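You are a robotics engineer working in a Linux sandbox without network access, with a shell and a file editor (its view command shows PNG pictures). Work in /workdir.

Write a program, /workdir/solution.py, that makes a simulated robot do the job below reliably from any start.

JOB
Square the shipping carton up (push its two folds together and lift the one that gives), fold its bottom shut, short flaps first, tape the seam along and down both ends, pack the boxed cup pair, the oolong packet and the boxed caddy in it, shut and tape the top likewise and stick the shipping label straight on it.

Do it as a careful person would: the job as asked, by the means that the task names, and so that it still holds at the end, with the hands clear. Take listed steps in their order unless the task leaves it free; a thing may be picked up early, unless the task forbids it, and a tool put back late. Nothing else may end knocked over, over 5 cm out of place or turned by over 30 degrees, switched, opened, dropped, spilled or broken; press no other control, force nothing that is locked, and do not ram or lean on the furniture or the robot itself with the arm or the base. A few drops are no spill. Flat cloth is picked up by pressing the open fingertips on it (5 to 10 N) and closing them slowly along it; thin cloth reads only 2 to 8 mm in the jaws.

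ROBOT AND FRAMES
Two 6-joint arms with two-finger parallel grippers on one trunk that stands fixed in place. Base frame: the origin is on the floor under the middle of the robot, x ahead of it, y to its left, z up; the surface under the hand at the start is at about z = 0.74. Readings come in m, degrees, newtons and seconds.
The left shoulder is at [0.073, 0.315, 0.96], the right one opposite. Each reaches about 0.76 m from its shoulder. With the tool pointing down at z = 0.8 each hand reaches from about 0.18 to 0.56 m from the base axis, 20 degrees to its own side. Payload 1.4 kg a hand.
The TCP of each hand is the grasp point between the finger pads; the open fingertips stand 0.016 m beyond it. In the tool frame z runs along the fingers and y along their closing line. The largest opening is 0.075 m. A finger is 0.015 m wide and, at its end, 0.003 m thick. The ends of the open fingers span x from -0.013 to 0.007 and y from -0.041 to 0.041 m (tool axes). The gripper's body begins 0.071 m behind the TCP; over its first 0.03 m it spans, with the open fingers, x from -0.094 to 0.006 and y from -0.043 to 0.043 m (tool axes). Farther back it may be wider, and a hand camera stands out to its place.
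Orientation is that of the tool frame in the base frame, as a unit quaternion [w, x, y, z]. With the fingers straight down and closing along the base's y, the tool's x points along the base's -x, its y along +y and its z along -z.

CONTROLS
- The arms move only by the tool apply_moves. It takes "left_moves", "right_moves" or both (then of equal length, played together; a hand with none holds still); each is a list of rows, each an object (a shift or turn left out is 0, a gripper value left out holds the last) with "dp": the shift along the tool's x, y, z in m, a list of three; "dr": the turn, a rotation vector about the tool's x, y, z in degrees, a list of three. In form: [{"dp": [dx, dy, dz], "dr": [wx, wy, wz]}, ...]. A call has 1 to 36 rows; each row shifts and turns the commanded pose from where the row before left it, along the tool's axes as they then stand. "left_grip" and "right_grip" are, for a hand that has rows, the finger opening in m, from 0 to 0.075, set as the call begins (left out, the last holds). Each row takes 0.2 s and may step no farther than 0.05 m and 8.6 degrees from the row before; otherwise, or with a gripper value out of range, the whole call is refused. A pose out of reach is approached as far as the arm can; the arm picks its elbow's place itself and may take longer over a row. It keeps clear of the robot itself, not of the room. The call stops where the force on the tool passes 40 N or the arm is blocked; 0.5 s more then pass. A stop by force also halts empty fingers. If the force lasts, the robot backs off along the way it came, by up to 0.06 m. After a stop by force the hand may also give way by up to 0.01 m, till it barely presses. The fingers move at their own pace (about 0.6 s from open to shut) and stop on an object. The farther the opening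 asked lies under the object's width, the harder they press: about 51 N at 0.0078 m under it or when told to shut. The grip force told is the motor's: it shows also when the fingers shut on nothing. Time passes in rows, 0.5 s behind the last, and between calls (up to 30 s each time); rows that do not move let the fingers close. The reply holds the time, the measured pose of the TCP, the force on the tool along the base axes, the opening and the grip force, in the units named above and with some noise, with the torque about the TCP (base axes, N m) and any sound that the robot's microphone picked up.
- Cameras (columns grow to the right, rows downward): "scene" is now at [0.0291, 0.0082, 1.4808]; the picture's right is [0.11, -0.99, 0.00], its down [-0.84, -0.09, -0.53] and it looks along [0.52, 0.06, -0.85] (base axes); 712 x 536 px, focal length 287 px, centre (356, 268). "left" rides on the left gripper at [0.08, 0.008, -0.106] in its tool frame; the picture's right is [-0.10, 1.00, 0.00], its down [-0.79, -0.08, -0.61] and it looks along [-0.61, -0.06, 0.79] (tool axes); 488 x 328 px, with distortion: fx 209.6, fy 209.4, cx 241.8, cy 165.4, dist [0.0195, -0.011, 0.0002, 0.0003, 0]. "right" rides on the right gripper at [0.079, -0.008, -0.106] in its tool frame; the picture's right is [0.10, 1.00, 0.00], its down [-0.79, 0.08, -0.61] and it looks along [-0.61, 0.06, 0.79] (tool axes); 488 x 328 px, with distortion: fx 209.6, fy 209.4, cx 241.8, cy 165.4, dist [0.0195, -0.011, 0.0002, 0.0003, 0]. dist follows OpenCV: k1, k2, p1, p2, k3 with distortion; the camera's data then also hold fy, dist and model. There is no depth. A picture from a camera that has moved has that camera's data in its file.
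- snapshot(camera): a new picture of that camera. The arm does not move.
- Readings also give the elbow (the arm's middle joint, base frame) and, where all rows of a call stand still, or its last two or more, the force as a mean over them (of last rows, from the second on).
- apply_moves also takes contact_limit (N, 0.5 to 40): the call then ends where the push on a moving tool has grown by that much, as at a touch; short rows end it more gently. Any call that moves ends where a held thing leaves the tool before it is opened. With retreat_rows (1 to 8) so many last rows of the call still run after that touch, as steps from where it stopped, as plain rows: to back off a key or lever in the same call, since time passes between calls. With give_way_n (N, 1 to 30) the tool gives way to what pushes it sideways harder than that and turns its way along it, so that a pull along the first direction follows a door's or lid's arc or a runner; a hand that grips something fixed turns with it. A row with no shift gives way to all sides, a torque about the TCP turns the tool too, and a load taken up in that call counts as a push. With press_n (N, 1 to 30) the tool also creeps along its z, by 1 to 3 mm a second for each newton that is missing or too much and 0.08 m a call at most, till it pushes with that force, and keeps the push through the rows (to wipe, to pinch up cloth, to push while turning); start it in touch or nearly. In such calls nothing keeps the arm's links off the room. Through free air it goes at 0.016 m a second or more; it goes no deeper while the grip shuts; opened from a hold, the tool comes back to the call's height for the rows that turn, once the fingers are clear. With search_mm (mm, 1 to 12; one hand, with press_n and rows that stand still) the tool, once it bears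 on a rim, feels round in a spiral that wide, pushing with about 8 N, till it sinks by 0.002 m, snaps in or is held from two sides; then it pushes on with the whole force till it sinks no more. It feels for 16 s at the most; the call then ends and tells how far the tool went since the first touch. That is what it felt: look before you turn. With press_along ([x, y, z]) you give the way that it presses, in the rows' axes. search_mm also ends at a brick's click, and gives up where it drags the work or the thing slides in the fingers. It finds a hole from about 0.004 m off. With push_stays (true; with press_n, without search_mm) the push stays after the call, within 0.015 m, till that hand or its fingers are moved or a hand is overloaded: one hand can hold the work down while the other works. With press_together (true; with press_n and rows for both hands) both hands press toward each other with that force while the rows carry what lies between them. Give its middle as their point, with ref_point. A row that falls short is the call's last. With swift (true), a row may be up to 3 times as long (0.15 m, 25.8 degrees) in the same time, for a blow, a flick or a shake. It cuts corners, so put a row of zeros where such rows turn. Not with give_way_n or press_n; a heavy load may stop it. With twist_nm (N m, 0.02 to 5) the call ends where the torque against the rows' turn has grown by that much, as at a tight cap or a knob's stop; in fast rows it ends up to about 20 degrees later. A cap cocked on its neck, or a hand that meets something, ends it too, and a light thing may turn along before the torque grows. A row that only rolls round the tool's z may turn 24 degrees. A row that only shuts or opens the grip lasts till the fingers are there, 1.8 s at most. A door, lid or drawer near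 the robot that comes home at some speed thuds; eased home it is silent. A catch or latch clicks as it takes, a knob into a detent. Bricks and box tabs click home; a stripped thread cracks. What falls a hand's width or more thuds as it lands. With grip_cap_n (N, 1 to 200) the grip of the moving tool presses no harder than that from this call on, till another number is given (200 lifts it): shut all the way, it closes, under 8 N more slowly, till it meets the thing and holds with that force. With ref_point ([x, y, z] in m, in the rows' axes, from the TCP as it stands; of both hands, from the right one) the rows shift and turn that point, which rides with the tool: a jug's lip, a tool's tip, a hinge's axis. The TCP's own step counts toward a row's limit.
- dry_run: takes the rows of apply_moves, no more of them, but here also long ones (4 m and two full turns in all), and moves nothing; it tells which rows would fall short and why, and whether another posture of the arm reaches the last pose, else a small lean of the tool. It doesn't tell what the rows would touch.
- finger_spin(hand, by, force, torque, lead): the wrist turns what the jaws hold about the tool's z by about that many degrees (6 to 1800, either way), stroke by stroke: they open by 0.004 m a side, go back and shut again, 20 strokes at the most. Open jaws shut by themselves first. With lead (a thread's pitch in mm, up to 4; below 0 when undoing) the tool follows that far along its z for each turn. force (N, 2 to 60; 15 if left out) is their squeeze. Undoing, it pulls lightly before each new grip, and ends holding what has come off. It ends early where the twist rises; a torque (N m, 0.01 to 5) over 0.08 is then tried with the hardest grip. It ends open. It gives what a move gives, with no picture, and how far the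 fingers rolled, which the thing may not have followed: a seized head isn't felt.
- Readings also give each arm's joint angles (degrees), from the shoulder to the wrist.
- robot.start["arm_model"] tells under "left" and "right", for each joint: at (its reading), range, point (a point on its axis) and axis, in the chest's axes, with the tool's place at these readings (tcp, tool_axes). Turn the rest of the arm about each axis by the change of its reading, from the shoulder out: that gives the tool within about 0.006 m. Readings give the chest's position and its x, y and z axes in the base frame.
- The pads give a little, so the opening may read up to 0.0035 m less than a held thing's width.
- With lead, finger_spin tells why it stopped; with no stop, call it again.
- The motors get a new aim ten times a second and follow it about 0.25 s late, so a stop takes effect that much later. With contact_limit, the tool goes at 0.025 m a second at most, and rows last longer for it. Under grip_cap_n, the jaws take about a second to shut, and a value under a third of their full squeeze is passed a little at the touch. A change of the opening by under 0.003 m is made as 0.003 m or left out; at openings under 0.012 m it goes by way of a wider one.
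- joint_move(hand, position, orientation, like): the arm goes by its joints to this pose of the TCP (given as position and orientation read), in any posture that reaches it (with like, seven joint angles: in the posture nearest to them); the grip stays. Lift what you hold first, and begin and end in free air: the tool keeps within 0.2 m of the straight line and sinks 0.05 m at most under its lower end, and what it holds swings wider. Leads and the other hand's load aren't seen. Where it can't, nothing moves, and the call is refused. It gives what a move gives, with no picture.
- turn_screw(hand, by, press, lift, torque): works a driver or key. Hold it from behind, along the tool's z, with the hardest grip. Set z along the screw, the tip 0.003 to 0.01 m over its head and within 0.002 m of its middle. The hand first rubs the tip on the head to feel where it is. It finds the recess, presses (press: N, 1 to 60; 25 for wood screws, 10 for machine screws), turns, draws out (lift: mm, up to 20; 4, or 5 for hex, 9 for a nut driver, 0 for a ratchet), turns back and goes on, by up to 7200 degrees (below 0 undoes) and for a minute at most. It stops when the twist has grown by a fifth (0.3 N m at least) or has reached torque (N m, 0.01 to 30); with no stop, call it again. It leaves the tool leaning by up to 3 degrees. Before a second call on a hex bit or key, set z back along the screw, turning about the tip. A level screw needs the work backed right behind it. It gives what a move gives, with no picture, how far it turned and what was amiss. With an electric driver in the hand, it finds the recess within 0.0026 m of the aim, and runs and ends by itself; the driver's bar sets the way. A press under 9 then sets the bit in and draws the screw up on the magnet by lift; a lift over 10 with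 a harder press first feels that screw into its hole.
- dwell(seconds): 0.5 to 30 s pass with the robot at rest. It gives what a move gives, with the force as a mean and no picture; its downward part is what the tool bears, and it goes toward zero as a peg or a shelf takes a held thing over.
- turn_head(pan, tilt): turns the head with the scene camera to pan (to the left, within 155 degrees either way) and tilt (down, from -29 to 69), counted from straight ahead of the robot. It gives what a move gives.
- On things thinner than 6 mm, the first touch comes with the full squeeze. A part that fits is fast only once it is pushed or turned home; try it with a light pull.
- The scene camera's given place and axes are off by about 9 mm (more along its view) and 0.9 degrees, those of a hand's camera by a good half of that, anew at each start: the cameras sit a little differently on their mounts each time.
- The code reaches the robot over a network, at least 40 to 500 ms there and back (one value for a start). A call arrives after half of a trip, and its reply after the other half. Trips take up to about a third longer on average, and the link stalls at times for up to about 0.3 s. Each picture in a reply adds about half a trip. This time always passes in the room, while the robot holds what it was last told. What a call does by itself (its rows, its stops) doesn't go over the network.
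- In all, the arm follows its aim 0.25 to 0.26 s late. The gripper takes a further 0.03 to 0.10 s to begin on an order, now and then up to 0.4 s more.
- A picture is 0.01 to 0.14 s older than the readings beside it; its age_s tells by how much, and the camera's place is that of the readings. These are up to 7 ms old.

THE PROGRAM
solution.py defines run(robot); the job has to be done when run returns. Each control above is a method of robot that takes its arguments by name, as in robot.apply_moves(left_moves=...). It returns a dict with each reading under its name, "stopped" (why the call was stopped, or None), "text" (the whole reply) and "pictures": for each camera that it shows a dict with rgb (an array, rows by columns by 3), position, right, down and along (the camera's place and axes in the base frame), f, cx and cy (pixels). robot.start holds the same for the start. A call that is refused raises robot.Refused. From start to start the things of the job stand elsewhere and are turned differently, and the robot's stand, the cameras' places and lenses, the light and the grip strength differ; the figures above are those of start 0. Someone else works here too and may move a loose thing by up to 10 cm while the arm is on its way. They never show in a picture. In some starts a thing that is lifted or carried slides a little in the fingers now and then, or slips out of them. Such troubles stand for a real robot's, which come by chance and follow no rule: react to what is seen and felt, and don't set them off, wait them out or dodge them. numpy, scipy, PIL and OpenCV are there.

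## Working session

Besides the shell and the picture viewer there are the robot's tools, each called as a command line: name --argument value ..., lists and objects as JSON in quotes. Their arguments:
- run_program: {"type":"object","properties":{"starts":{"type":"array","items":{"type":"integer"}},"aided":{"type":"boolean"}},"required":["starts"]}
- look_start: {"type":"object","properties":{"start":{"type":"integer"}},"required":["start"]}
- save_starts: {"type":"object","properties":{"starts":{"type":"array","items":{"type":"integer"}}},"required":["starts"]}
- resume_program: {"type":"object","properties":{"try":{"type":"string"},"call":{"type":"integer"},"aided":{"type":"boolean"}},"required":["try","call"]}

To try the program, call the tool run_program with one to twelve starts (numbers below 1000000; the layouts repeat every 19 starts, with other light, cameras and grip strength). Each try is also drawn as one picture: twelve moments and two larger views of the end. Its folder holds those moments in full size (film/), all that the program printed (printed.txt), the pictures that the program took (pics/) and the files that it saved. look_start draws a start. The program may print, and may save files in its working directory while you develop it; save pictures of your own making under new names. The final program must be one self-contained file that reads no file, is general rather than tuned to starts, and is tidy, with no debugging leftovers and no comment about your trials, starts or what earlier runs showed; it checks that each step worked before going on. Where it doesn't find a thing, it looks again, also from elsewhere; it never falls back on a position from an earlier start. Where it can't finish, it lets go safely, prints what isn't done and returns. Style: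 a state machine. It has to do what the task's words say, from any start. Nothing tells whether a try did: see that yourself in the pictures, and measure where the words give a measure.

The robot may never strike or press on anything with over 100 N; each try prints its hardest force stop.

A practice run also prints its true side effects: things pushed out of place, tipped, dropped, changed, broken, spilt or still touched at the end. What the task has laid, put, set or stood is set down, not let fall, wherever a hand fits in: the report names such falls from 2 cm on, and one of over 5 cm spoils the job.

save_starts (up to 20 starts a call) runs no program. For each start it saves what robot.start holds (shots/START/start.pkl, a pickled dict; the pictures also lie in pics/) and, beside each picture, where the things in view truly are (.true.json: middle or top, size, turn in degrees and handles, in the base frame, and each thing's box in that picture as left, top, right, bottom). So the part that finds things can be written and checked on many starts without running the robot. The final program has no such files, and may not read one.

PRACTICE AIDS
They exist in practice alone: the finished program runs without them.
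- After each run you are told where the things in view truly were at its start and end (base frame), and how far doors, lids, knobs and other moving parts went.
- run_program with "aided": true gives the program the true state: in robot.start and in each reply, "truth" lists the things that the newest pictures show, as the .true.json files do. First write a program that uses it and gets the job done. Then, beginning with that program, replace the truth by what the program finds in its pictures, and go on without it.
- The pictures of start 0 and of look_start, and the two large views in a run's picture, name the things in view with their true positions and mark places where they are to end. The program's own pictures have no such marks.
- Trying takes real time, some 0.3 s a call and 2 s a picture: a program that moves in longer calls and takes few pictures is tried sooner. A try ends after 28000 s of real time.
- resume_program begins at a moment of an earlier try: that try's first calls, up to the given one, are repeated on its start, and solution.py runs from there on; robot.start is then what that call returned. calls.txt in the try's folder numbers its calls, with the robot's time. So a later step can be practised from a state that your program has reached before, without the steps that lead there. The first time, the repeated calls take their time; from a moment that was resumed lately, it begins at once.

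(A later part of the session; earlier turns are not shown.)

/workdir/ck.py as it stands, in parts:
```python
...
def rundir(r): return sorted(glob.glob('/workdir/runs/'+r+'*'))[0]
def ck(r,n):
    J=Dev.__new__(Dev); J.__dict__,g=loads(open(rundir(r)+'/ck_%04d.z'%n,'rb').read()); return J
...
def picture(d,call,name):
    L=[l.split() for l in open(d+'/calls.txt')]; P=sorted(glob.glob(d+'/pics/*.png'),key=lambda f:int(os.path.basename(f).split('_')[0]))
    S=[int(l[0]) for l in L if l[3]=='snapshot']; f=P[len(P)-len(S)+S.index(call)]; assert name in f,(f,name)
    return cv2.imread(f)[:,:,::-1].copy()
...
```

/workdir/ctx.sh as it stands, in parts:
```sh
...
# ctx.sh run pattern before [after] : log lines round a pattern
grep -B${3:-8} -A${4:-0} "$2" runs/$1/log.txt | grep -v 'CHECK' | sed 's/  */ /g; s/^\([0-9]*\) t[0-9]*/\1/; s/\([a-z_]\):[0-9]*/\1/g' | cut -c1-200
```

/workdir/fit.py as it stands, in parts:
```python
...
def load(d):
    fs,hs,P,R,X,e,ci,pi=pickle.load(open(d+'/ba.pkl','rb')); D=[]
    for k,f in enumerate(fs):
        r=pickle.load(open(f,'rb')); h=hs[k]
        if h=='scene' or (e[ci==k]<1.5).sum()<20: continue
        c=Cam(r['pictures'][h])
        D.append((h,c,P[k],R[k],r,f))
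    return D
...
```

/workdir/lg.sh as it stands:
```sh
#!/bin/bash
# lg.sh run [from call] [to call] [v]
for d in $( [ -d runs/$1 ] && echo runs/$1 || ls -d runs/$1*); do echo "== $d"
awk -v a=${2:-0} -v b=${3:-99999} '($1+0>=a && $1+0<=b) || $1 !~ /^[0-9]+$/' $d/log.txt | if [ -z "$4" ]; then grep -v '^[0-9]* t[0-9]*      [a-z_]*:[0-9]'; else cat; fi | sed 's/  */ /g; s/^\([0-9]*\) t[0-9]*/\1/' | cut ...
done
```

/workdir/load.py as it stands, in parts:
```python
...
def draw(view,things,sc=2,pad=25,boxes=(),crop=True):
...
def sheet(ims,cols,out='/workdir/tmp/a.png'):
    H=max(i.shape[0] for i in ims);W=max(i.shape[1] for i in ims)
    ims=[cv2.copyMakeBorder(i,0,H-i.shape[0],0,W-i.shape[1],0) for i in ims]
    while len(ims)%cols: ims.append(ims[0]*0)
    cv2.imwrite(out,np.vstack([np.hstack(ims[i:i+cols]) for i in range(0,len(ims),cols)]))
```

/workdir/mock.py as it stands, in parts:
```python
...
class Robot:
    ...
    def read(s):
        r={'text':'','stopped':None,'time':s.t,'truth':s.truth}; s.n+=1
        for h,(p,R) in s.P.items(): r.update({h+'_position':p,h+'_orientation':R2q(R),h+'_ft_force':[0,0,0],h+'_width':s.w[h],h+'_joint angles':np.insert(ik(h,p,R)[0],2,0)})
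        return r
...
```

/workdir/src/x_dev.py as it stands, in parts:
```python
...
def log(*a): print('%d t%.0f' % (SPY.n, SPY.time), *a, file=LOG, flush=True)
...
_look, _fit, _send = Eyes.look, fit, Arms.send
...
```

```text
truly, at the start (base frame, m): shipping carton middle [0.314, 0.033, 0.742], turned -90.0 degrees; boxed cup pair middle [0.307, 0.403, 0.759], turned -68.0 degrees; shipping carton inside top [0.272, 0.033, 0.813], turned -90.0 degrees; oolong packet middle [0.216, 0.206, 0.757], turned -74.0 degrees; boxed caddy middle [0.419, 0.283, 0.76], turned 53.0 degrees; shipping label middle [0.537, -0.267, 0.815], turned -90.0 degrees; shipping carton back bottom flap middle [0.23, -0.107, 0.751], turned to 0.0 degrees (shut 90.0, open 0.0); shipping carton front bottom flap middle [0.23, 0.033, 0.742], turned to 0.0 degrees (shut 90.0, open 0.0); shipping carton back wall middle [0.313, -0.107, 0.751], turned to 178.0 degrees (shut 90.0, open 0.0); shipping carton left bottom flap middle [0.234, 0.063, 0.748], turned to 0.0 degrees (shut 90.0, open 0.0); shipping carton left wall middle [0.314, 0.063, 0.748], turned to 2.0 degrees (shut 90.0, open 0.0); shipping carton back top flap middle [0.397, -0.107, 0.751], turned to 0.0 degrees (shut 90.0, open 0.0); shipping carton front top flap middle [0.398, 0.033, 0.742], turned to 0.0 degrees (shut 90.0, open 0.0); shipping carton left top flap middle [0.394, 0.063, 0.748], turned to 0.0 degrees (shut 90.0, open 0.0); red tape gun middle [0.323, -0.274, 0.769], turned 2.0 degrees; carton leaflet middle [0.559, 0.095, 0.886], turned -88.0 degrees
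truly, at the end (base frame, m): shipping carton middle [0.47, 0.119, 0.79], turned -74.0 degrees; oolong packet middle [0.389, 0.135, 0.802], turned 106.0 degrees; boxed caddy middle [0.419, 0.038, 0.767], turned 17.0 degrees; shipping label middle [0.537, -0.267, 0.815], turned -90.0 degrees; tasting cup middle [0.14, -0.5, 0.754], turned 90.0 degrees; tasting cup middle [0.22, -0.5, 0.754], turned 90.0 degrees; millstone lid middle [0.245, 0.51, 0.752], turned 90.0 degrees; tasting cup middle [0.3, -0.5, 0.754], turned 90.0 degrees; shipping carton left top flap middle [0.373, 0.196, 0.87], turned to 1.4 degrees (shut 90.0, open 0.0); tasting cup middle [0.14, -0.58, 0.754], turned 90.0 degrees; infuser basket middle [0.235, 0.6, 0.758], turned 90.0 degrees; tasting cup middle [0.22, -0.58, 0.754], turned 90.0 degrees; millstone bowl middle [0.375, 0.524, 0.771], turned -30.0 degrees; red tape gun middle [0.331, -0.267, 0.769], turned -2.0 degrees; tasting cup middle [0.3, -0.58, 0.754], turned 90.0 degrees; shipping carton left wall middle [0.373, 0.197, 0.79], turned to 89.8 degrees (shut 90.0, open 0.0)
truly, parts that move: shipping carton back bottom flap turns from 90 (shut) to 0 (open) degrees: 0 at the start, -1.6 to 90.3 on the way, 90 at the end; shipping carton front bottom flap turns from 90 (shut) to 0 (open) degrees: 0 at the start, 0 to 90.4 on the way, 90 at the end; shipping carton back wall turns from 90 (shut) to 0 (open) degrees: 178 at the start, 45 to 178 on the way, 90.2 at the end; shipping carton left bottom flap turns from 90 (shut) to 0 (open) degrees: 0 at the start, 0 to 105.1 on the way, 89.7 at the end; shipping carton left wall turns from 90 (shut) to 0 (open) degrees: 2 at the start, 2 to 135 on the way, 89.8 at the end; shipping carton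 back top flap turns from 90 (shut) to 0 (open) degrees: 0 at the start, 0 to 19.3 on the way, 7.5 at the end; shipping carton front top flap turns from 90 (shut) to 0 (open) degrees: 0 at the start, -10 to 2.8 on the way, -0.6 at the end; shipping carton left top flap turns from 90 (shut) to 0 (open) degrees: 0 at the start, 0 to 2.6 on the way, 1.4 at the end
squaring the carton: the boxed cup pair is not where it was
taping the bottom: the tape gun has slid in the fingers
taping the bottom: tape is missing on the left end
folding the top: the short flaps have jammed
folding the top: the short flaps have jammed
folding the top: the short flaps have jammed
folding the top: the short flaps have jammed
not done: folding the top, taping the top, labelling, putting the tape gun back

start 33: the program ran to its end; ended at 1213 s after 603 calls; force stops 1, the hardest at 40 N; side effects: none; picture: runs/078_start33/film.png
truly, at the start (base frame, m): shipping carton middle [0.324, 0.212, 0.742], turned -60.0 degrees; boxed cup pair middle [0.287, 0.46, 0.759], turned -79.0 degrees; shipping carton inside top [0.287, 0.191, 0.813], turned -60.0 degrees; oolong packet middle [0.381, 0.47, 0.757], turned 79.0 degrees; boxed caddy middle [0.541, 0.418, 0.76], turned 18.0 degrees; shipping label middle [0.577, -0.243, 0.815], turned -89.0 degrees; shipping carton back bottom flap middle [0.321, 0.049, 0.751], turned to 0.0 degrees (shut 90.0, open 0.0); shipping carton left wall middle [0.309, 0.238, 0.748], turned to 2.0 degrees (shut 90.0, open 0.0); shipping carton left top flap middle [0.378, 0.278, 0.748], turned to 0.0 degrees (shut 90.0, open 0.0); shipping carton back wall middle [0.394, 0.091, 0.751], turned to 178.0 degrees (shut 90.0, open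 0.0); shipping carton left bottom flap middle [0.239, 0.198, 0.748], turned to 0.0 degrees (shut 90.0, open 0.0); shipping carton front top flap middle [0.396, 0.254, 0.742], turned to 0.0 degrees (shut 90.0, open 0.0); shipping carton front bottom flap middle [0.251, 0.17, 0.742], turned to 0.0 degrees (shut 90.0, open 0.0); red tape gun middle [0.379, -0.19, 0.769], turned 0.0 degrees; shipping carton back top flap middle [0.466, 0.133, 0.751], turned to 0.0 degrees (shut 90.0, open 0.0); millstone lid middle [0.295, 0.61, 0.752], turned 90.0 degrees
truly, at the end (base frame, m): shipping carton middle [0.461, 0.131, 0.79], turned -100.0 degrees; boxed cup pair middle [0.399, 0.184, 0.766], turned -100.0 degrees; oolong packet middle [0.398, 0.186, 0.802], turned 80.0 degrees; boxed caddy middle [0.585, 0.4, 0.76], turned 23.0 degrees; shipping label middle [0.577, -0.243, 0.815], turned -89.0 degrees; tasting cup middle [0.19, -0.4, 0.754], turned 90.0 degrees; tasting cup middle [0.27, -0.4, 0.754], turned 90.0 degrees; tasting cup middle [0.19, -0.48, 0.754], turned 90.0 degrees; tasting cup middle [0.27, -0.48, 0.754], turned 90.0 degrees; shipping carton left top flap middle [0.408, 0.244, 0.87], turned to 0.8 degrees (shut 90.0, open 0.0); tasting cup middle [0.35, -0.4, 0.754], turned 90.0 degrees; tasting cup middle [0.35, -0.48, 0.754], turned 90.0 degrees; shipping carton back top flap middle [0.32, 0.157, 0.874], turned to 1.2 degrees (shut 90.0, open 0.0); shipping carton left wall middle [0.408, 0.244, 0.79], turned to 89.9 degrees (shut 90.0, open 0.0); millstone lid middle [0.295, 0.61, 0.752], turned 90.0 degrees; little teapot middle [0.439, -0.444, 0.765], turned -82.0 degrees
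truly, parts that move: shipping carton back bottom flap turns from 90 (shut) to 0 (open) degrees: 0 at the start, -0.2 to 90.3 on the way, 90 at the end; shipping carton left wall turns from 90 (shut) to 0 (open) degrees: 2 at the start, 2 to 135 on the way, 89.9 at the end; shipping carton left top flap turns from 90 (shut) to 0 (open) degrees: 0 at the start, 0 to 1.8 on the way, 0.8 at the end; shipping carton back wall turns from 90 (shut) to 0 (open) degrees: 178 at the start, 45 to 178 on the way, 90.1 at the end; shipping carton left bottom flap turns from 90 (shut) to 0 (open) degrees: 0 at the start, 0 to 106.3 on the way, 89.7 at the end; shipping carton front top flap turns from 90 (shut) to 0 (open) degrees: 0 at the start, -3.7 to 3.8 on the way, 0.3 at the end; shipping carton front bottom flap turns from 90 (shut) to 0 (open) degrees: 0 at the start, -0.1 to 90.3 on the way, 90 at the end; shipping carton back top flap turns from 90 (shut) to 0 (open) degrees: 0 at the start, 0 to 8.6 on the way, 1.2 at the end
packing: the boxed caddy is not where it was
packing: there is no free way for the arm
packing: the hand was stopped over the boxed caddy
packing: a pose is out of the left arm's reach
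packing: the boxed caddy is not where it was
packing: the hand was stopped over the boxed caddy
not done: packing, folding the top, taping the top, labelling, putting the tape gun back

start 34: the program ran to its end; ended at 875 s after 447 calls; force stops 0; side effects: none; picture: runs/078_start34/film.png
truly, at the start (base frame, m): shipping carton middle [0.402, 0.172, 0.742], turned -78.0 degrees; boxed cup pair middle [0.343, 0.381, 0.759], turned 157.0 degrees; shipping carton inside top [0.361, 0.163, 0.813], turned -78.0 degrees; oolong packet middle [0.322, 0.499, 0.757], turned -164.0 degrees; boxed caddy middle [0.521, 0.469, 0.76], turned -132.0 degrees; shipping label middle [0.633, -0.228, 0.815], turned -89.0 degrees; shipping carton back bottom flap middle [0.35, 0.017, 0.751], turned to 0.0 degrees (shut 90.0, open 0.0); shipping carton front bottom flap middle [0.32, 0.154, 0.742], turned to 0.0 degrees (shut 90.0, open 0.0); shipping carton left bottom flap middle [0.317, 0.184, 0.748], turned to 0.0 degrees (shut 90.0, open 0.0); shipping carton back wall middle [0.432, 0.035, 0.751], turned to 178.0 degrees (shut 90.0, open 0.0); shipping carton left wall middle [0.395, 0.201, 0.748], turned to 2.0 degrees (shut 90.0, open 0.0); shipping carton back top flap middle [0.513, 0.053, 0.751], turned to 0.0 degrees (shut 90.0, open 0.0); red tape gun middle [0.427, -0.182, 0.769], turned 2.0 degrees; shipping carton front top flap middle [0.484, 0.19, 0.742], turned to 0.0 degrees (shut 90.0, open 0.0); shipping carton left top flap middle [0.473, 0.218, 0.748], turned to 0.0 degrees (shut 90.0, open 0.0); millstone lid middle [0.345, 0.61, 0.752], turned 90.0 degrees
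truly, at the end (base frame, m): shipping carton middle [0.398, -0.087, 0.859], turned -15.0 degrees; boxed cup pair middle [0.427, 0.521, 0.759], turned 120.0 degrees; shipping carton inside top [0.416, -0.018, 0.901], turned -15.0 degrees; oolong packet middle [0.512, 0.364, 0.757], turned -90.0 degrees; boxed caddy middle [0.521, 0.469, 0.76], turned -132.0 degrees; shipping label middle [0.634, -0.228, 0.819], turned -89.0 degrees; tasting cup middle [0.24, -0.4, 0.754], turned 90.0 degrees; tasting cup middle [0.24, -0.48, 0.754], turned 90.0 degrees; tasting cup middle [0.32, -0.4, 0.754], turned 90.0 degrees; tasting cup middle [0.32, -0.48, 0.754], turned 90.0 degrees; tasting cup middle [0.4, -0.4, 0.754], turned 90.0 degrees; tasting cup middle [0.4, -0.48, 0.754], turned 90.0 degrees; millstone lid middle [0.345, 0.61, 0.752], turned 90.0 degrees; little teapot middle [0.489, -0.444, 0.765], turned -82.0 degrees; shipping carton front bottom flap middle [0.398, -0.087, 0.943], turned to 0.5 degrees (shut 90.0, open 0.0); red tape gun middle [0.429, -0.178, 0.769], turned 2.0 degrees
truly, parts that move: shipping carton back bottom flap turns from 90 (shut) to 0 (open) degrees: 0 at the start, 0 to 0.1 on the way, 0.1 at the end; shipping carton front bottom flap turns from 90 (shut) to 0 (open) degrees: 0 at the start, 0 to 0.5 on the way, 0.5 at the end; shipping carton left bottom flap turns from 90 (shut) to 0 (open) degrees: 0 at the start, -0.1 to 0 on the way, -0 at the end; shipping carton back wall turns from 90 (shut) to 0 (open) degrees: 178 at the start, 45 to 178 on the way, 113.8 at the end; shipping carton left wall turns from 90 (shut) to 0 (open) degrees: 2 at the start, 2 to 135 on the way, 66.2 at the end; shipping carton back top flap turns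 from 90 (shut) to 0 (open) degrees: 0 at the start, 0 to 2.2 on the way, 0.6 at the end; shipping carton front top flap turns from 90 (shut) to 0 (open) degrees: 0 at the start, 0 to 0.8 on the way, 0.3 at the end; shipping carton left top flap turns from 90 (shut) to 0 (open) degrees: 0 at the start, 0 to 2.4 on the way, 0.9 at the end
folding the bottom: there is no room for this work
folding the bottom: there is no room for this work
folding the bottom: the carton is not where it was
folding the bottom: the carton is not where it was
folding the bottom: a pose is out of the left arm's reach
folding the bottom: a pose is out of the left arm's reach
not done: folding the bottom, taping the bottom, packing, folding the top, taping the top, labelling, putting the tape gun back
```

```bash
cd /workdir && cat > an.sh <<'EOF'
#!/bin/bash
# an.sh run : anomalies only
for d in $( [ -d runs/$1 ] && echo runs/$1 || ls -d runs/$1*); do echo "== $d"
grep -E ">>|SETBACK|MISS|found|Error" $d/log.txt | grep -vE "heard: (rip|snap|, )*$" | awk -v a=${2:-0} -v b=${3:-99999} '$1+0>=a && $1+0<=b' | sed 's/  */ /g; s/; the commanded pose is now the measured one//; s/ t[0-9]* / /; s/:[0-9]*\//\//; s/ (the readings are from after the stop)//' | cut -c1-170 | awk '{k=$0; sub(/^[0-9]+/,"",k); gsub(/[0-9-]+/,"",k); if (k!=p) print; p=k}' | head -${N:-14}
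done
EOF
chmod +x an.sh; ./an.sh 078_start34; ./lg.sh 078_start34 150 290 | grep -v CHECK | cut -c1-200 | head -24
```

```text
== runs/078_start34
227 MISS look_round/prepare m0.40 n151 moved [0 0 0] carton at [450 40 860] 0 [66 1 9 2 -1 0 0 -2 1] | err [-13 47 1] true [? -0 ? ? ? ? ? ? ?] tilt 90
228 found carton at [467 33 860] 33 [66 2 0 3 -0 3 1 -2 0] | err [-1 -0 1] true [? -0 ? ? ? ? ? ? ?] tilt 90
261 MISS look_round/prepare m0.41 n158 moved [0 0 0] carton at [450 25 860] 0 [65 1 10 1 -1 1 1 -1 1] | err [-24 59 1] true [? -0 ? ? ? ? ? ? ?] tilt 90
262 found carton at [472 18 860] 41 [66 2 0 -0 0 2 1 -2 2] | err [-4 1 1] true [? -0 ? ? ? ? ? ? ?] tilt 90
262 SETBACK fold_bottom there is no room for this work
270 found carton at [472 17 860] 41 [66 2 0 -0 0 2 1 -2 2] | err [-5 0 1] true [? -0 ? ? ? ? ? ? ?] tilt 90
287 MISS look_round/prepare m0.38 n159 moved [0 0 0] carton at [420 10 860] 0 [66 1 5 1 0 1 1 -2 0] | err [-52 48 1] true [? -0 ? ? ? ? ? ? ?] tilt 90
288 found carton at [468 13 860] 43 [65 1 -0 -1 0 3 1 -2 3] | err [-6 1 1] true [? -0 ? ? ? ? ? ? ?] tilt 90
321 MISS look_round/prepare m0.35 n143 moved [0 0 0] carton at [435 -5 860] 0 [64 1 9 1 0 1 0 -2 1] | err [-38 60 1] true [? -0 ? ? ? ? ? ? ?] tilt 90
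322 found carton at [470 -7 860] 43 [67 1 -0 -1 0 3 1 -1 3] | err [-5 2 1] true [? -0 ? ? ? ? ? ? ?] tilt 90
339 MISS look_round/prepare m0.29 n133 moved [0 0 0] carton at [435 -35 860] -0 [68 1 5 1 0 1 1 -3 1] | err [-42 59 1] yaw -48.3 true [? ? ? ? 0 ? ? ? ?] tilt 90
340 found carton at [471 -37 860] 48 [66 -3 1 0 0 2 0 -1 2] | err [-4 0 1] yaw -0.1 true [? ? ? ? 0 ? ? ? ?] tilt 90
340 SETBACK fold_bottom there is no room for this work
348 found carton at [472 -37 860] 48 [66 -3 1 0 0 2 0 -1 2] | err [-4 -0 1] true [? ? ? ? ? ? ? ? ?] tilt 90
== runs/078_start34
170 see square:2056 m0.86 n422 moved [-7 6 0] carton at [349 189 814] 9 [88 1 6 -7 1 3 1 -1 2] | err [-1 -1 -0] yaw -0.3 true [88 -0 0 0 0 1 -0 0 ?] tilt 0
173 see look_round:1665/prepare m0.99 n141 moved [-0 -1 0] carton at [349 189 814] 9 [88 1 9 -8 1 3 5 -2 2] | err [-2 -1 -0] yaw -0.3 true [88 -0 ? 0 ? 1 ? ? ?] tilt 0
173 READY gripping [349 189 0] 9 ease 1.0
177 see approach:1672/roll m0.92 n465 moved [1 0 -0] carton at [350 189 814] 9 [88 0 2 -3 2 3 2 0 3] | err [-1 -1 -0] yaw -0.1 true [88 -0 0 0 0 1 -0 0 0] tilt 0
192 see roll:1945/fold_bottom m0.92 n467 moved [1 -4 0] carton at [421 111 860] 10 [80 1 1 -0 0 2 2 0 1] | err [-2 -2 1] yaw -0.8 true [80 -0 0 0 0 1 -0 ? 0] tilt 90
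195 see look_round:1665/prepare m0.90 n154 moved [1 -0 0] carton at [422 111 860] 10 [80 1 4 1 -1 2 4 0 1] | err [-1 -1 1] yaw -0.4 true [80 -0 ? ? 0 ? ? ? ?] tilt 90
195 slide to [420 40 0] 0
199 see approach:1672/slide m0.89 n341 moved [0 1 0] carton at [422 111 860] 10 [80 2 8 1 -4 1 1 -1 1] | err [-1 -1 1] yaw -0.5 true [80 -0 0 0 0 1 -0 ? 0] tilt 90
211 see look_round:1665/prepare m0.95 n147 moved [25 -6 0] carton at [445 34 860] 18 [67 3 6 -0 -2 3 3 -1 1] | err [2 0 1] true [66 -0 ? ? ? ? ? ? ?] tilt 90
211 slide to [450 40 0] 0
215 see approach:1672/slide m0.84 n358 moved [1 2 0] carton at [446 36 860] 21 [66 1 9 2 -1 0 0 -2 1] | err [-1 -1 1] yaw -0.3 true [66 -0 0 0 0 1 -0 ? 0] tilt 90
227 MISS look_round:1665/prepare m0.40 n151 moved [0 0 0] carton at [450 40 860] 0 [66 1 9 2 -1 0 0 -2 1] | err [-13 47 1] true [? -0 ? ? ? ? ? ? ?] tilt 90
228 found carton at [467 33 860] 33 [66 2 0 3 -0 3 1 -2 0] | err [-1 -0 1] true [? -0 ? ? ? ? ? ? ?] tilt 90
228 slide to [435 40 0] 0
232 see approach:1672/slide m0.90 n347 moved [0 -2 0] carton at [468 31 860] 33 [65 1 9 1 -0 1 1 -1 0] | err [-1 -1 1] yaw -0.9 true [64 -0 0 0 0 1 -0 ? 0] tilt 90
245 see look_round:1665/prepare m0.95 n146 moved [12 -13 0] carton at [447 27 860] 22 [64 1 9 -1 -0 3 3 -1 -0] | err [-1 1 1] true [? -0 ? ? ? ? ? ? ?] tilt 90
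245 slide to [450 25 0] 0
249 see approach:1672/slide m0.82 n358 moved [-0 4 0] carton at [447 31 860] 24 [65 1 10 1 -1 1 1 -1 1] | err [-1 -1 1] yaw -0.4 true [65 -0 0 0 0 1 -0 ? 0] tilt 90
261 MISS look_round:1665/prepare m0.41 n158 moved [0 0 0] carton at [450 25 860] 0 [65 1 10 1 -1 1 1 -1 1] | err [-24 59 1] true [? -0 ? ? ? ? ? ? ?] tilt 90
262 found carton at [472 18 860] 41 [66 2 0 -0 0 2 1 -2 2] | err [-4 1 1] true [? -0 ? ? ? ? ? ? ?] tilt 90
262 SETBACK fold_bottom there is no room for this work
270 found carton at [472 17 860] 41 [66 2 0 -0 0 2 1 -2 2] | err [-5 0 1] true [? -0 ? ? ? ? ? ? ?] tilt 90
270 slide to [420 10 0] 0
```

```bash
cd /workdir && for d in runs/078*; do echo -n "${d#*start}: "; awk '/READY taping/{exit} /slide to/{printf "> "} /^[0-9]+ t[0-9]+ (see|MISS|found)/ && /carton at/ { if (match($0,/true \[[0-9]+/)) { t=substr($0,RSTART+6,RLENGTH-6); split($4,a,/[:\/]/); if (t+0>20 && a[1]!="look_round") printf "%s%s ", substr(a[1]=="approach"?a[3]:a[1],1,2) (a[1]=="approach"?"<":"="), t } }' $d/log.txt | cut -c1-150; echo; done | grep -v '^$'; ./lg.sh 078_start34 178 210 v | grep -E "roll:|slide:" | cut -c1-150
```

```text
19: > sq=88 ro<88 ro=88 fo<88 fo=91 fo=90 > sl<90 
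20: > sq=87 ro<87 ro=76 ro<76 ro=93 fo<93 fo=87 fo=88 ca=88 > sl<88 fo<88 fo=90 fo=90 > sl<90 
22: 
23: > sq=88 ro<88 ro=91 fo<91 fo=87 fo=88 > sl<88 
24: > sq=89 ro<89 ro=91 fo<91 fo=92 fo=90 > sl<90 
28: > sq=89 > sl<89 ro<75 ro=78 fo<78 fo=92 fo=90 > sl<90 
29: > sq=89 > sl<89 ro<72 ca=72 ta<72 sq=92 ro<92 ro=96 fo<96 fo=91 fo=90 > sl<90 
30: sq=88 ro<88 ro=80 fo<80 fo=89 fo=87 > sl<87 
31: > sq=88 ro<88 ro=77 fo<77 fo=92 fo=90 > sl<90 
32: > > sq=87 > sl<87 ro<82 ro=88 fo<88 fo=92 fo=90 > sl<90 
33: > > sq=88 > sl<88 ro<81 ro=85 fo<85 fo=91 fo=90 > sl<90 
34: > sq=88 ro<88 ro=80 > sl<80 > sl<66 > sl<64 > sl<65 > sl<66 > sl<65 > sl<64 > sl<68 > sl<67 > sl<69 > sl<69 > sl<66 > > 
180 roll:1933/fold_bottom l[328 305 820] e[-0 -1 2] [0 0 0] F[1 3 -1] w0 r[366 70 818] e[1 -2 -1] [-0 0 -0] F[-2 -2 1] w0
181 roll:1934/fold_bottom l[327 303 821] e[-1 -3 2] [-0 0 0] F[-0 7 -1] w0 r[365 72 819] e[-1 1 0] [0 0 0] F[0 -8 1] w0
182 roll:1937/fold_bottom l[395 226 854] e[-5 -6 3] [-2 1 -1] F[-3 5 -0] w0 r[435 -2 849] e[2 1 -2] [-1 -1 -1] F[-2 -6 -1] w0
183 roll:1937/fold_bottom l[396 226 895] e[-3 -6 3] [-1 1 -1] F[-2 4 0] w0 r[431 -0 886] e[-0 2 -5] [-1 -0 -0] F[-2 -6 -0] w0
184 roll:1937/fold_bottom l[395 224 902] e[-4 -6 2] [-1 1 -1] F[-4 5 -0] w0 r[432 0 898] e[2 2 -3] [-1 -1 0] F[-1 -6 1] w0
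185 roll:1937/fold_bottom l[397 225 895] e[-2 -4 1] [-0 0 -0] F[-2 6 0] w0 r[430 -2 888] e[-1 -1 -5] [-1 -0 -0] F[1 -6 1] w0
186 roll:1941/fold_bottom l[396 226 871] e[-2 -4 3] [-1 1 -0] F[-0 6 1] w0 r[432 -1 867] e[1 0 -1] [-1 -0 -0] F[2 -7 1] w0
187 roll:1942/fold_bottom l[397 229 868] e[-1 -1 -0] [-0 0 0] F[-0 2 1] w0 r[434 -3 867] e[3 -2 -1] [-0 -0 -1] F[0 -2 2] w0
188 roll:1943/fold_bottom l[395 257 871] e[1 -2 3] [-0 1 0] F[-2 -3 1] w0 r[437 -31 866] e[2 -1 -3] [-1 0 -1] F[-1 1 -2] w0
192 see roll:1945/fold_bottom m0.92 n467 moved [1 -4 0] carton at [421 111 860] 10 [80 1 1 -0 0 2 2 0 1] | err [-2 -2 1] yaw -0.8 true [80 -0 0 0 0 1 
202 slide:1863/prepare l[398 222 891] e[1 0 0] [0 -0 0] F[-0 0 2] w0 r[436 -3 890] e[2 -1 -0] [0 0 -0] F[1 -1 1] w0
203 slide:1864/prepare l[398 220 891] e[2 -2 -1] [-0 0 -0] F[-0 5 2] w0 r[434 1 889] e[-0 3 -1] [1 0 0] F[1 -4 0] w0
204 slide:1867/prepare l[401 183 891] e[-3 -5 -0] [-1 1 -1] F[-3 3 -1] w0 r[425 -32 890] e[2 7 -1] [1 -0 1] F[4 -2 -1] w0
205 slide:1867/prepare l[411 146 891] e[-2 -8 0] [-2 0 -1] F[-3 3 0] w0 r[414 -63 894] e[2 10 3] [2 -1 1] F[3 -1 0] w0
206 slide:1869/prepare l[410 144 896] e[-5 -18 5] [-4 1 -3] F[-3 -0 -0] w0 r[410 -67 898] e[-1 17 7] [4 -0 2] F[3 1 0] w0
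207 slide:1870/prepare l[413 152 889] e[0 -1 -2] [-0 0 -0] F[3 0 -0] w0 r[417 -74 888] e[4 -0 -3] [0 -1 -0] F[-4 -1 -1] w0
208 slide:1871/prepare l[413 183 940] e[0 -1 -1] [-0 0 -0] F[-0 -1 -1] w0 r[414 -105 939] e[2 -1 -2] [-0 -0 -0] F[-1 1 -1] w0
```

```bash
cd /workdir && N=8 ./an.sh 078_start20; N=10 ./an.sh 078_start32;  grep -E "see (approach:[0-9]+/(roll|fold|slide)|roll|check_tape)" runs/078_start32/log.txt | sed 's/  */ /g; s/ t[0-9]* see / /; s/m0.* moved.*carton at//; s/| err.*true/true/; s/:[0-9]*\//\//' | awk '$1>270' | cut -c1-130 | head -12
```

```text
== runs/078_start20
196 MISS roll/fold_bottom m0.11 n431 moved [0 0 0] carton at [405 55 860] 0 [86 1 1 -20 -1 0 1 1 1] | err [12 -5 48] yaw -7.1 true [76 -0 0 0 0 1 -0 1 0] tilt 180
198 SETBACK fold_bottom the carton has not rolled over
242 >> fold_flaps/fold_bottom stopped in row 4 (left hand): the held thing left the tool
258 MISS fold_flaps/fold_bottom m0.14 n182 moved [0 0 0] carton at [407 55 860] 4 [87 90 90 0 90 0 1 -2 -1] | err [-42 52 1] yaw 13.5 true [87 ? ? -1 ? 75 88 22 -1] tilt 
283 MISS fold_flaps/fold_bottom m0.17 n422 moved [0 0 0] carton at [407 55 860] 4 [87 88 88 52 52 0 1 -2 -1] | err [-36 51 1] yaw 28.0 true [88 -0 0 1 -0 77 85 20 0] tilt
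283 SETBACK fold_bottom the flaps are not folded in
291 found carton at [441 2 860] -24 [91 45 45 1 1 0 1 -3 1] | err [-68 25 1] true [88 ? ? ? ? ? ? ? ?] tilt 90
322 >> fold_flaps/fold_bottom stopped in row 4 (left hand): the held thing left the tool
== runs/078_start32
83 MISS approach/take m0.00 n117 moved [0 0 0] boxed cup pair at [314 400 759] 112 | err [-86 13 0] yaw 4 tilt 0
83 SETBACK square the boxed cup pair is not where it was
91 found boxed cup pair at [399 388 759] 108 | err [-0 1 0] yaw 0 tilt 0
297 >> fold_flaps/fold_bottom stopped in row 4 (left hand): the held thing left the tool
383 SETBACK tape_bottom the tape gun has slid in the fingers
475 SETBACK tape_bottom tape is missing on the left end
484 found carton at [391 -129 860] 44 [90 86 86 52 52 0 -12 2 -1] | err [1 -1 1] true [? ? ? ? ? ? ? ? ?] tilt 90
807 SETBACK fold_top the short flaps have jammed
815 found carton at [370 93 790] 9 [90 90 90 90 88 0 2 -2 -1] | err [-1 -2 0] true [90 ? ? ? ? 1 ? ? ?] tilt 90
823 SETBACK fold_top the short flaps have jammed
280 roll/fold_bottom  [348 24 860] -1 [88 1 1 1 -2 -0 -0 -3 0] true [88 1 0 0 0 1 -0 ? 0] tilt 90
287 approach/fold_flaps  [348 24 860] 0 [88 1 -0 2 -2 1 1 -3 -0] true [88 1 0 0 0 1 -0 ? 0] tilt 90
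342 approach/slide  [375 21 860] -15 [90 84 83 53 51 -0 -1 -8 0] true [90 87 87 52 52 1 0 ? 2] tilt 90
471 check_tape/tape_seam  [390 -129 860] 44 [90 90 90 93 92 0 -7 2 -1] true [90 90 90 90 90 1 0 ? -0] tilt 90
475 check_tape/tape_seam  [390 -129 860] 44 [90 90 85 93 92 1 -11 2 -1] true [90 90 90 90 90 1 0 ? -0] tilt 90
555 check_tape/tape_seam  [391 -130 860] 44 [90 90 90 90 88 1 -15 2 -1] true [90 90 90 90 90 1 0 ? -1] tilt 90
563 approach/slide  [393 -131 860] 44 [90 90 90 90 88 -1 -2 -2 -1] true [90 90 90 90 90 1 0 ? -1] tilt 90
601 approach/roll  [376 -20 860] 0 [90 90 90 90 88 0 1 3 -1] true [90 90 90 90 90 1 0 ? -1] tilt 90
616 roll/pack  [379 -6 814] 9 [90 90 90 90 88 0 -1 4 -1] true [90 90 90 90 90 1 0 8 -1] tilt 180
687 approach/roll  [379 -6 813] 9 [90 90 90 90 88 -0 -1 1 1] true [90 90 90 90 90 1 0 8 -1] tilt 180
702 roll/pack  [362 99 790] -11 [90 90 90 90 88 1 0 5 -1] true [90 90 90 90 90 1 0 8 -1] tilt 90
787 approach/slide  [363 100 790] -10 [90 90 90 90 88 1 11 8 -0] true [90 90 90 90 90 1 0 8 -1] tilt 90
```

```bash
cd /workdir && N=16 ./an.sh 078_start33; N=8 ./an.sh 078_start22; N=6 ./an.sh 078_start31; N=5 ./an.sh 078_start30; grep -h " label m" runs/078*/log.txt | cut -c1-50
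```

```text
== runs/078_start33
242 >> fold_flaps/fold_bottom stopped in row 4 (left hand): the held thing left the tool
505 MISS approach/take m0.00 n93 moved [0 0 0] boxed caddy at [525 424 760] 21 | err [-69 17 0] yaw 1 tilt 0
505 SETBACK pack the boxed caddy is not where it was
517 found boxed caddy at [595 409 760] 26 | err [1 3 0] yaw 7 tilt 0
517 SETBACK pack there is no free way for the arm
525 found carton at [372 145 790] -10 [90 90 89 87 84 0 2 1 0] | err [-2 -3 0] yaw -0.0 true [90 ? ? ? ? 1 ? 1 ?] tilt 90
531 >> take/carry stopped in row 1 (left hand): the arm was blocked (hand on something outside)
531 SETBACK pack the hand was stopped over the boxed caddy
540 found carton at [372 145 790] -10 [90 90 89 87 84 0 2 1 0] | err [-2 -3 0] yaw 0.1 true [90 ? ? ? ? 1 ? 1 ?] tilt 90
543 SETBACK pack a pose is out of the left arm's reach
550 found carton at [372 145 790] -10 [90 90 89 87 84 0 2 1 0] | err [-2 -3 0] yaw 0.0 true [90 ? ? ? ? 1 ? 1 ?] tilt 90
553 MISS approach/take m0.23 n102 moved [0 0 0] boxed caddy at [593 409 760] 23 | err [2 2 0] yaw 3 tilt 0
553 SETBACK pack the boxed caddy is not where it was
564 found boxed caddy at [593 410 760] 26 | err [2 2 0] yaw 5 tilt 0
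570 >> take/carry stopped in row 7 (left hand): the force on the tool passed its limit at 40 N
570 SETBACK pack the hand was stopped over the boxed caddy
== runs/078_start22
103 MISS approach/take m0.07 n97 moved [0 0 0] oolong packet at [476 345 757] 87 | err [-36 68 0] yaw -1 tilt 0
103 SETBACK square the oolong packet is not where it was
111 found oolong packet at [512 276 757] 88 | err [0 -1 0] yaw -0 tilt 0
114 SETBACK square there is no room to take the oolong packet
122 found carton at [362 135 746] 27 [2 0 0 0 0 0 0 0 0] | err [-0 -1 -0] true [2 0 ? ? ? 0 ? ? ?] tilt 0
125 SETBACK square there is no room to take the oolong packet
133 found carton at [362 135 746] 27 [2 0 0 0 0 0 0 0 0] | err [-0 -1 -0] true [2 0 ? ? ? 0 ? ? ?] tilt 0
136 SETBACK square there is no room to take the oolong packet
== runs/078_start31
158 SETBACK square there is no room to take the boxed cup pair
166 found carton at [325 -98 746] -0 [2 0 0 0 0 0 0 0 0] | err [0 0 -0] yaw 0.1 true [? ? ? 0 ? ? ? ? ?] tilt 0
308 MISS look_round/prepare m0.24 n33 moved [0 0 0] boxed cup pair at [260 202 759] -179 | err [3 -36 0] yaw -4 tilt 0
309 found boxed cup pair at [257 239 759] 6 | err [0 0 0] yaw 1 tilt 0
420 >> tape_seam/tape_bottom stopped in row 4 (left hand): the arm was blocked (hand on something outside)
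445 >> put/tape_seam the right forearm leant on something, up to 6 N
== runs/078_start30
180 MISS look_round/prepare m0.43 n37 moved [0 0 0] boxed cup pair at [282 286 759] 93 | err [2 -39 0] yaw -1 tilt 0
181 found boxed cup pair at [280 324 759] 94 | err [-0 -0 0] yaw 0 tilt 0
195 >> fold_flaps/fold_bottom stopped in row 4 (left hand): the held thing left the tool
652 >> tape_seam/tape_top right hand out of reach, approached as far as the arm can: row 16 (row 16: the arm would meet the other arm; short by 0.01 m and 2.0 degrees)
675 SETBACK tape_top tape is missing on the right end
803 t1428 label m1.00 n152 [-37 1 5] 1.6 {'name': 
834 t1448 label m0.99 n165 [-37 1 5] -0.6 {'name':
747 t1482 label m1.00 n124 [-40 -2 5] -0.3 {'name'
793 t1406 label m1.00 n157 [-35 2 5] 0.6 {'name': 
726 t1537 label m0.80 n157 [-38 1 5] -1.2 {'name':
824 t1678 label m1.00 n145 [-34 1 5] -0.4 {'name':
812 t1501 label m0.99 n152 [-26 2 5] -4.3 {'name':
```

```bash
cd /workdir && ./lg.sh 078_start20 178 196 v | grep -E "roll:|>>" | cut -c1-140; cat mont.py | head -20
```

```text
185 roll:1933/fold_bottom l[367 225 821] e[-0 -0 2] [-1 -0 0] F[2 1 -1] w0 r[407 -12 818] e[-1 -2 -1] [-0 1 -0] F[-3 -2 0] w0
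186 roll:1934/fold_bottom l[366 222 821] e[-1 -3 3] [-1 0 0] F[0 7 -1] w0 r[406 -9 818] e[-1 0 -1] [-0 1 -0] F[-1 -9 1] w0
187 roll:1937/fold_bottom l[401 171 852] e[-1 -2 -1] [-1 0 -0] F[-2 4 -0] w0 r[396 -59 850] e[-6 5 -2] [1 2 1] F[3 -5 -2] w0
188 roll:1937/fold_bottom l[394 167 893] e[-6 -6 0] [-1 1 -1] F[-2 2 -0] w0 r[399 -57 893] e[-1 6 0] [1 -0 1] F[0 -3 -2] w0
189 roll:1937/fold_bottom l[394 166 903] e[-6 -6 2] [-1 2 -1] F[-2 2 -0] w0 r[398 -56 899] e[-2 6 -2] [0 0 1] F[1 -4 1] w0
190 roll:1937/fold_bottom l[394 161 897] e[-6 -11 3] [-2 1 -1] F[-0 2 1] w0 r[393 -52 894] e[-7 9 -0] [1 1 2] F[-0 -1 1] w0
191 roll:1942/fold_bottom l[399 171 896] e[-1 -0 2] [-2 1 0] F[-0 0 1] w0 r[399 -61 893] e[-1 0 -1] [1 1 0] F[-0 1 1] w0
192 roll:1943/fold_bottom l[400 203 896] e[0 2 2] [-1 -0 0] F[-2 -2 1] w0 r[399 -92 889] e[-1 -0 -4] [-0 1 -0] F[0 1 -3] w0
196 MISS roll:1945/fold_bottom m0.11 n431 moved [0 0 0] carton at [405 55 860] 0 [86 1 1 -20 -1 0 1 1 1] | err [12 -5 48] yaw -7.1 true [76 
import sys,cv2,numpy as np
# mont.py dir cols name[:x0,y0,x1,y1][@scale] ...
d=sys.argv[1]; cols=int(sys.argv[2]); ims=[]
import glob
d=sorted(glob.glob('/workdir/runs/'+d+'*'))[0]
for a in sys.argv[3:]:
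    sc=1
    if '@' in a: a,sc=a.split('@'); sc=float(sc)
    n,*c=a.split(':'); f=(glob.glob(d+'/pics/'+n+'*.png') or glob.glob(d+'/film/'+n+'*.png') or glob.glob(d+'/'+n+'*.png'))[0]; im=cv2.imread(f)
    if c: x0,y0,x1,y1=map(int,c[0].split(',')); im=im[y0:y1,x0:x1]
    ims.append(cv2.resize(im,None,fx=sc,fy=sc,interpolation=cv2.INTER_CUBIC))
H=max(i.shape[0] for i in ims);W=max(i.shape[1] for i in ims)
ims=[cv2.copyMakeBorder(i,0,H-i.shape[0],0,W-i.shape[1],0) for i in ims]
while len(ims)%cols: ims.append(ims[0]*0)
cv2.imwrite('/workdir/tmp/a.png',np.vstack([np.hstack(ims[i:i+cols]) for i in range(0,len(ims),cols)]))
```

```bash
cd /workdir && cat > tmp/d.py <<'EOF'
exec(open('/workdir/ck.py').read())
ims=[]
for r,n in (('078_start33',570),('078_start22',125)):
    d=rundir(r); f=[int(x[-6:-2]) for x in sorted(glob.glob(d+'/ck_*'))]; k=max(x for x in f if x<n); J=ck(r,k)
    S=[int(l.split()[0]) for l in open(d+'/calls.txt') if 'snapshot' in l]; c=min(x for x in S if x>k)
    class R:
        def snapshot(s,camera):
            pic=json.load(open(sorted(glob.glob(d+'/pics/*scene.json'))[-1])); pic['rgb']=picture(d,c,'scene')[:,:,:]; return {'pictures':{'scene':pic}}
    J.eyes.robot=R(); v=_look(J.eyes); print(r,k)
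    ims.append(draw(v,[],2,boxes=J.bench.fixed[1:],crop=False)[150:750,100:900])
sheet(ims,2)
EOF
python3 tmp/d.py; ./lg.sh 078_start33 526 532 v | cut -c1-150
```

```text
078_start33 561
078_start22 123
== runs/078_start33
526 approach:1670/take l[595 410 836] e[0 1 -1] [1 -0 0] F[-4 -1 0] w75
528 see approach:1672/take m0.63 n84 moved [4 -1 0] boxed caddy at [599 408 760] 23 | err [5 2 0] yaw 4 tilt 0
529 approach:1675/take 
530 approach:1676/take 
531 >> take:1715/carry stopped in row 1 (left hand): the arm was blocked (hand on something outside); the commanded pose is now the measured one
531 take:1715/carry l[608 381 829] e[0 0 0] [0 0 0] F[-12 -8 2] w74
531 SETBACK pack the hand was stopped over the boxed caddy
532 attempt:1995/back_off 
```

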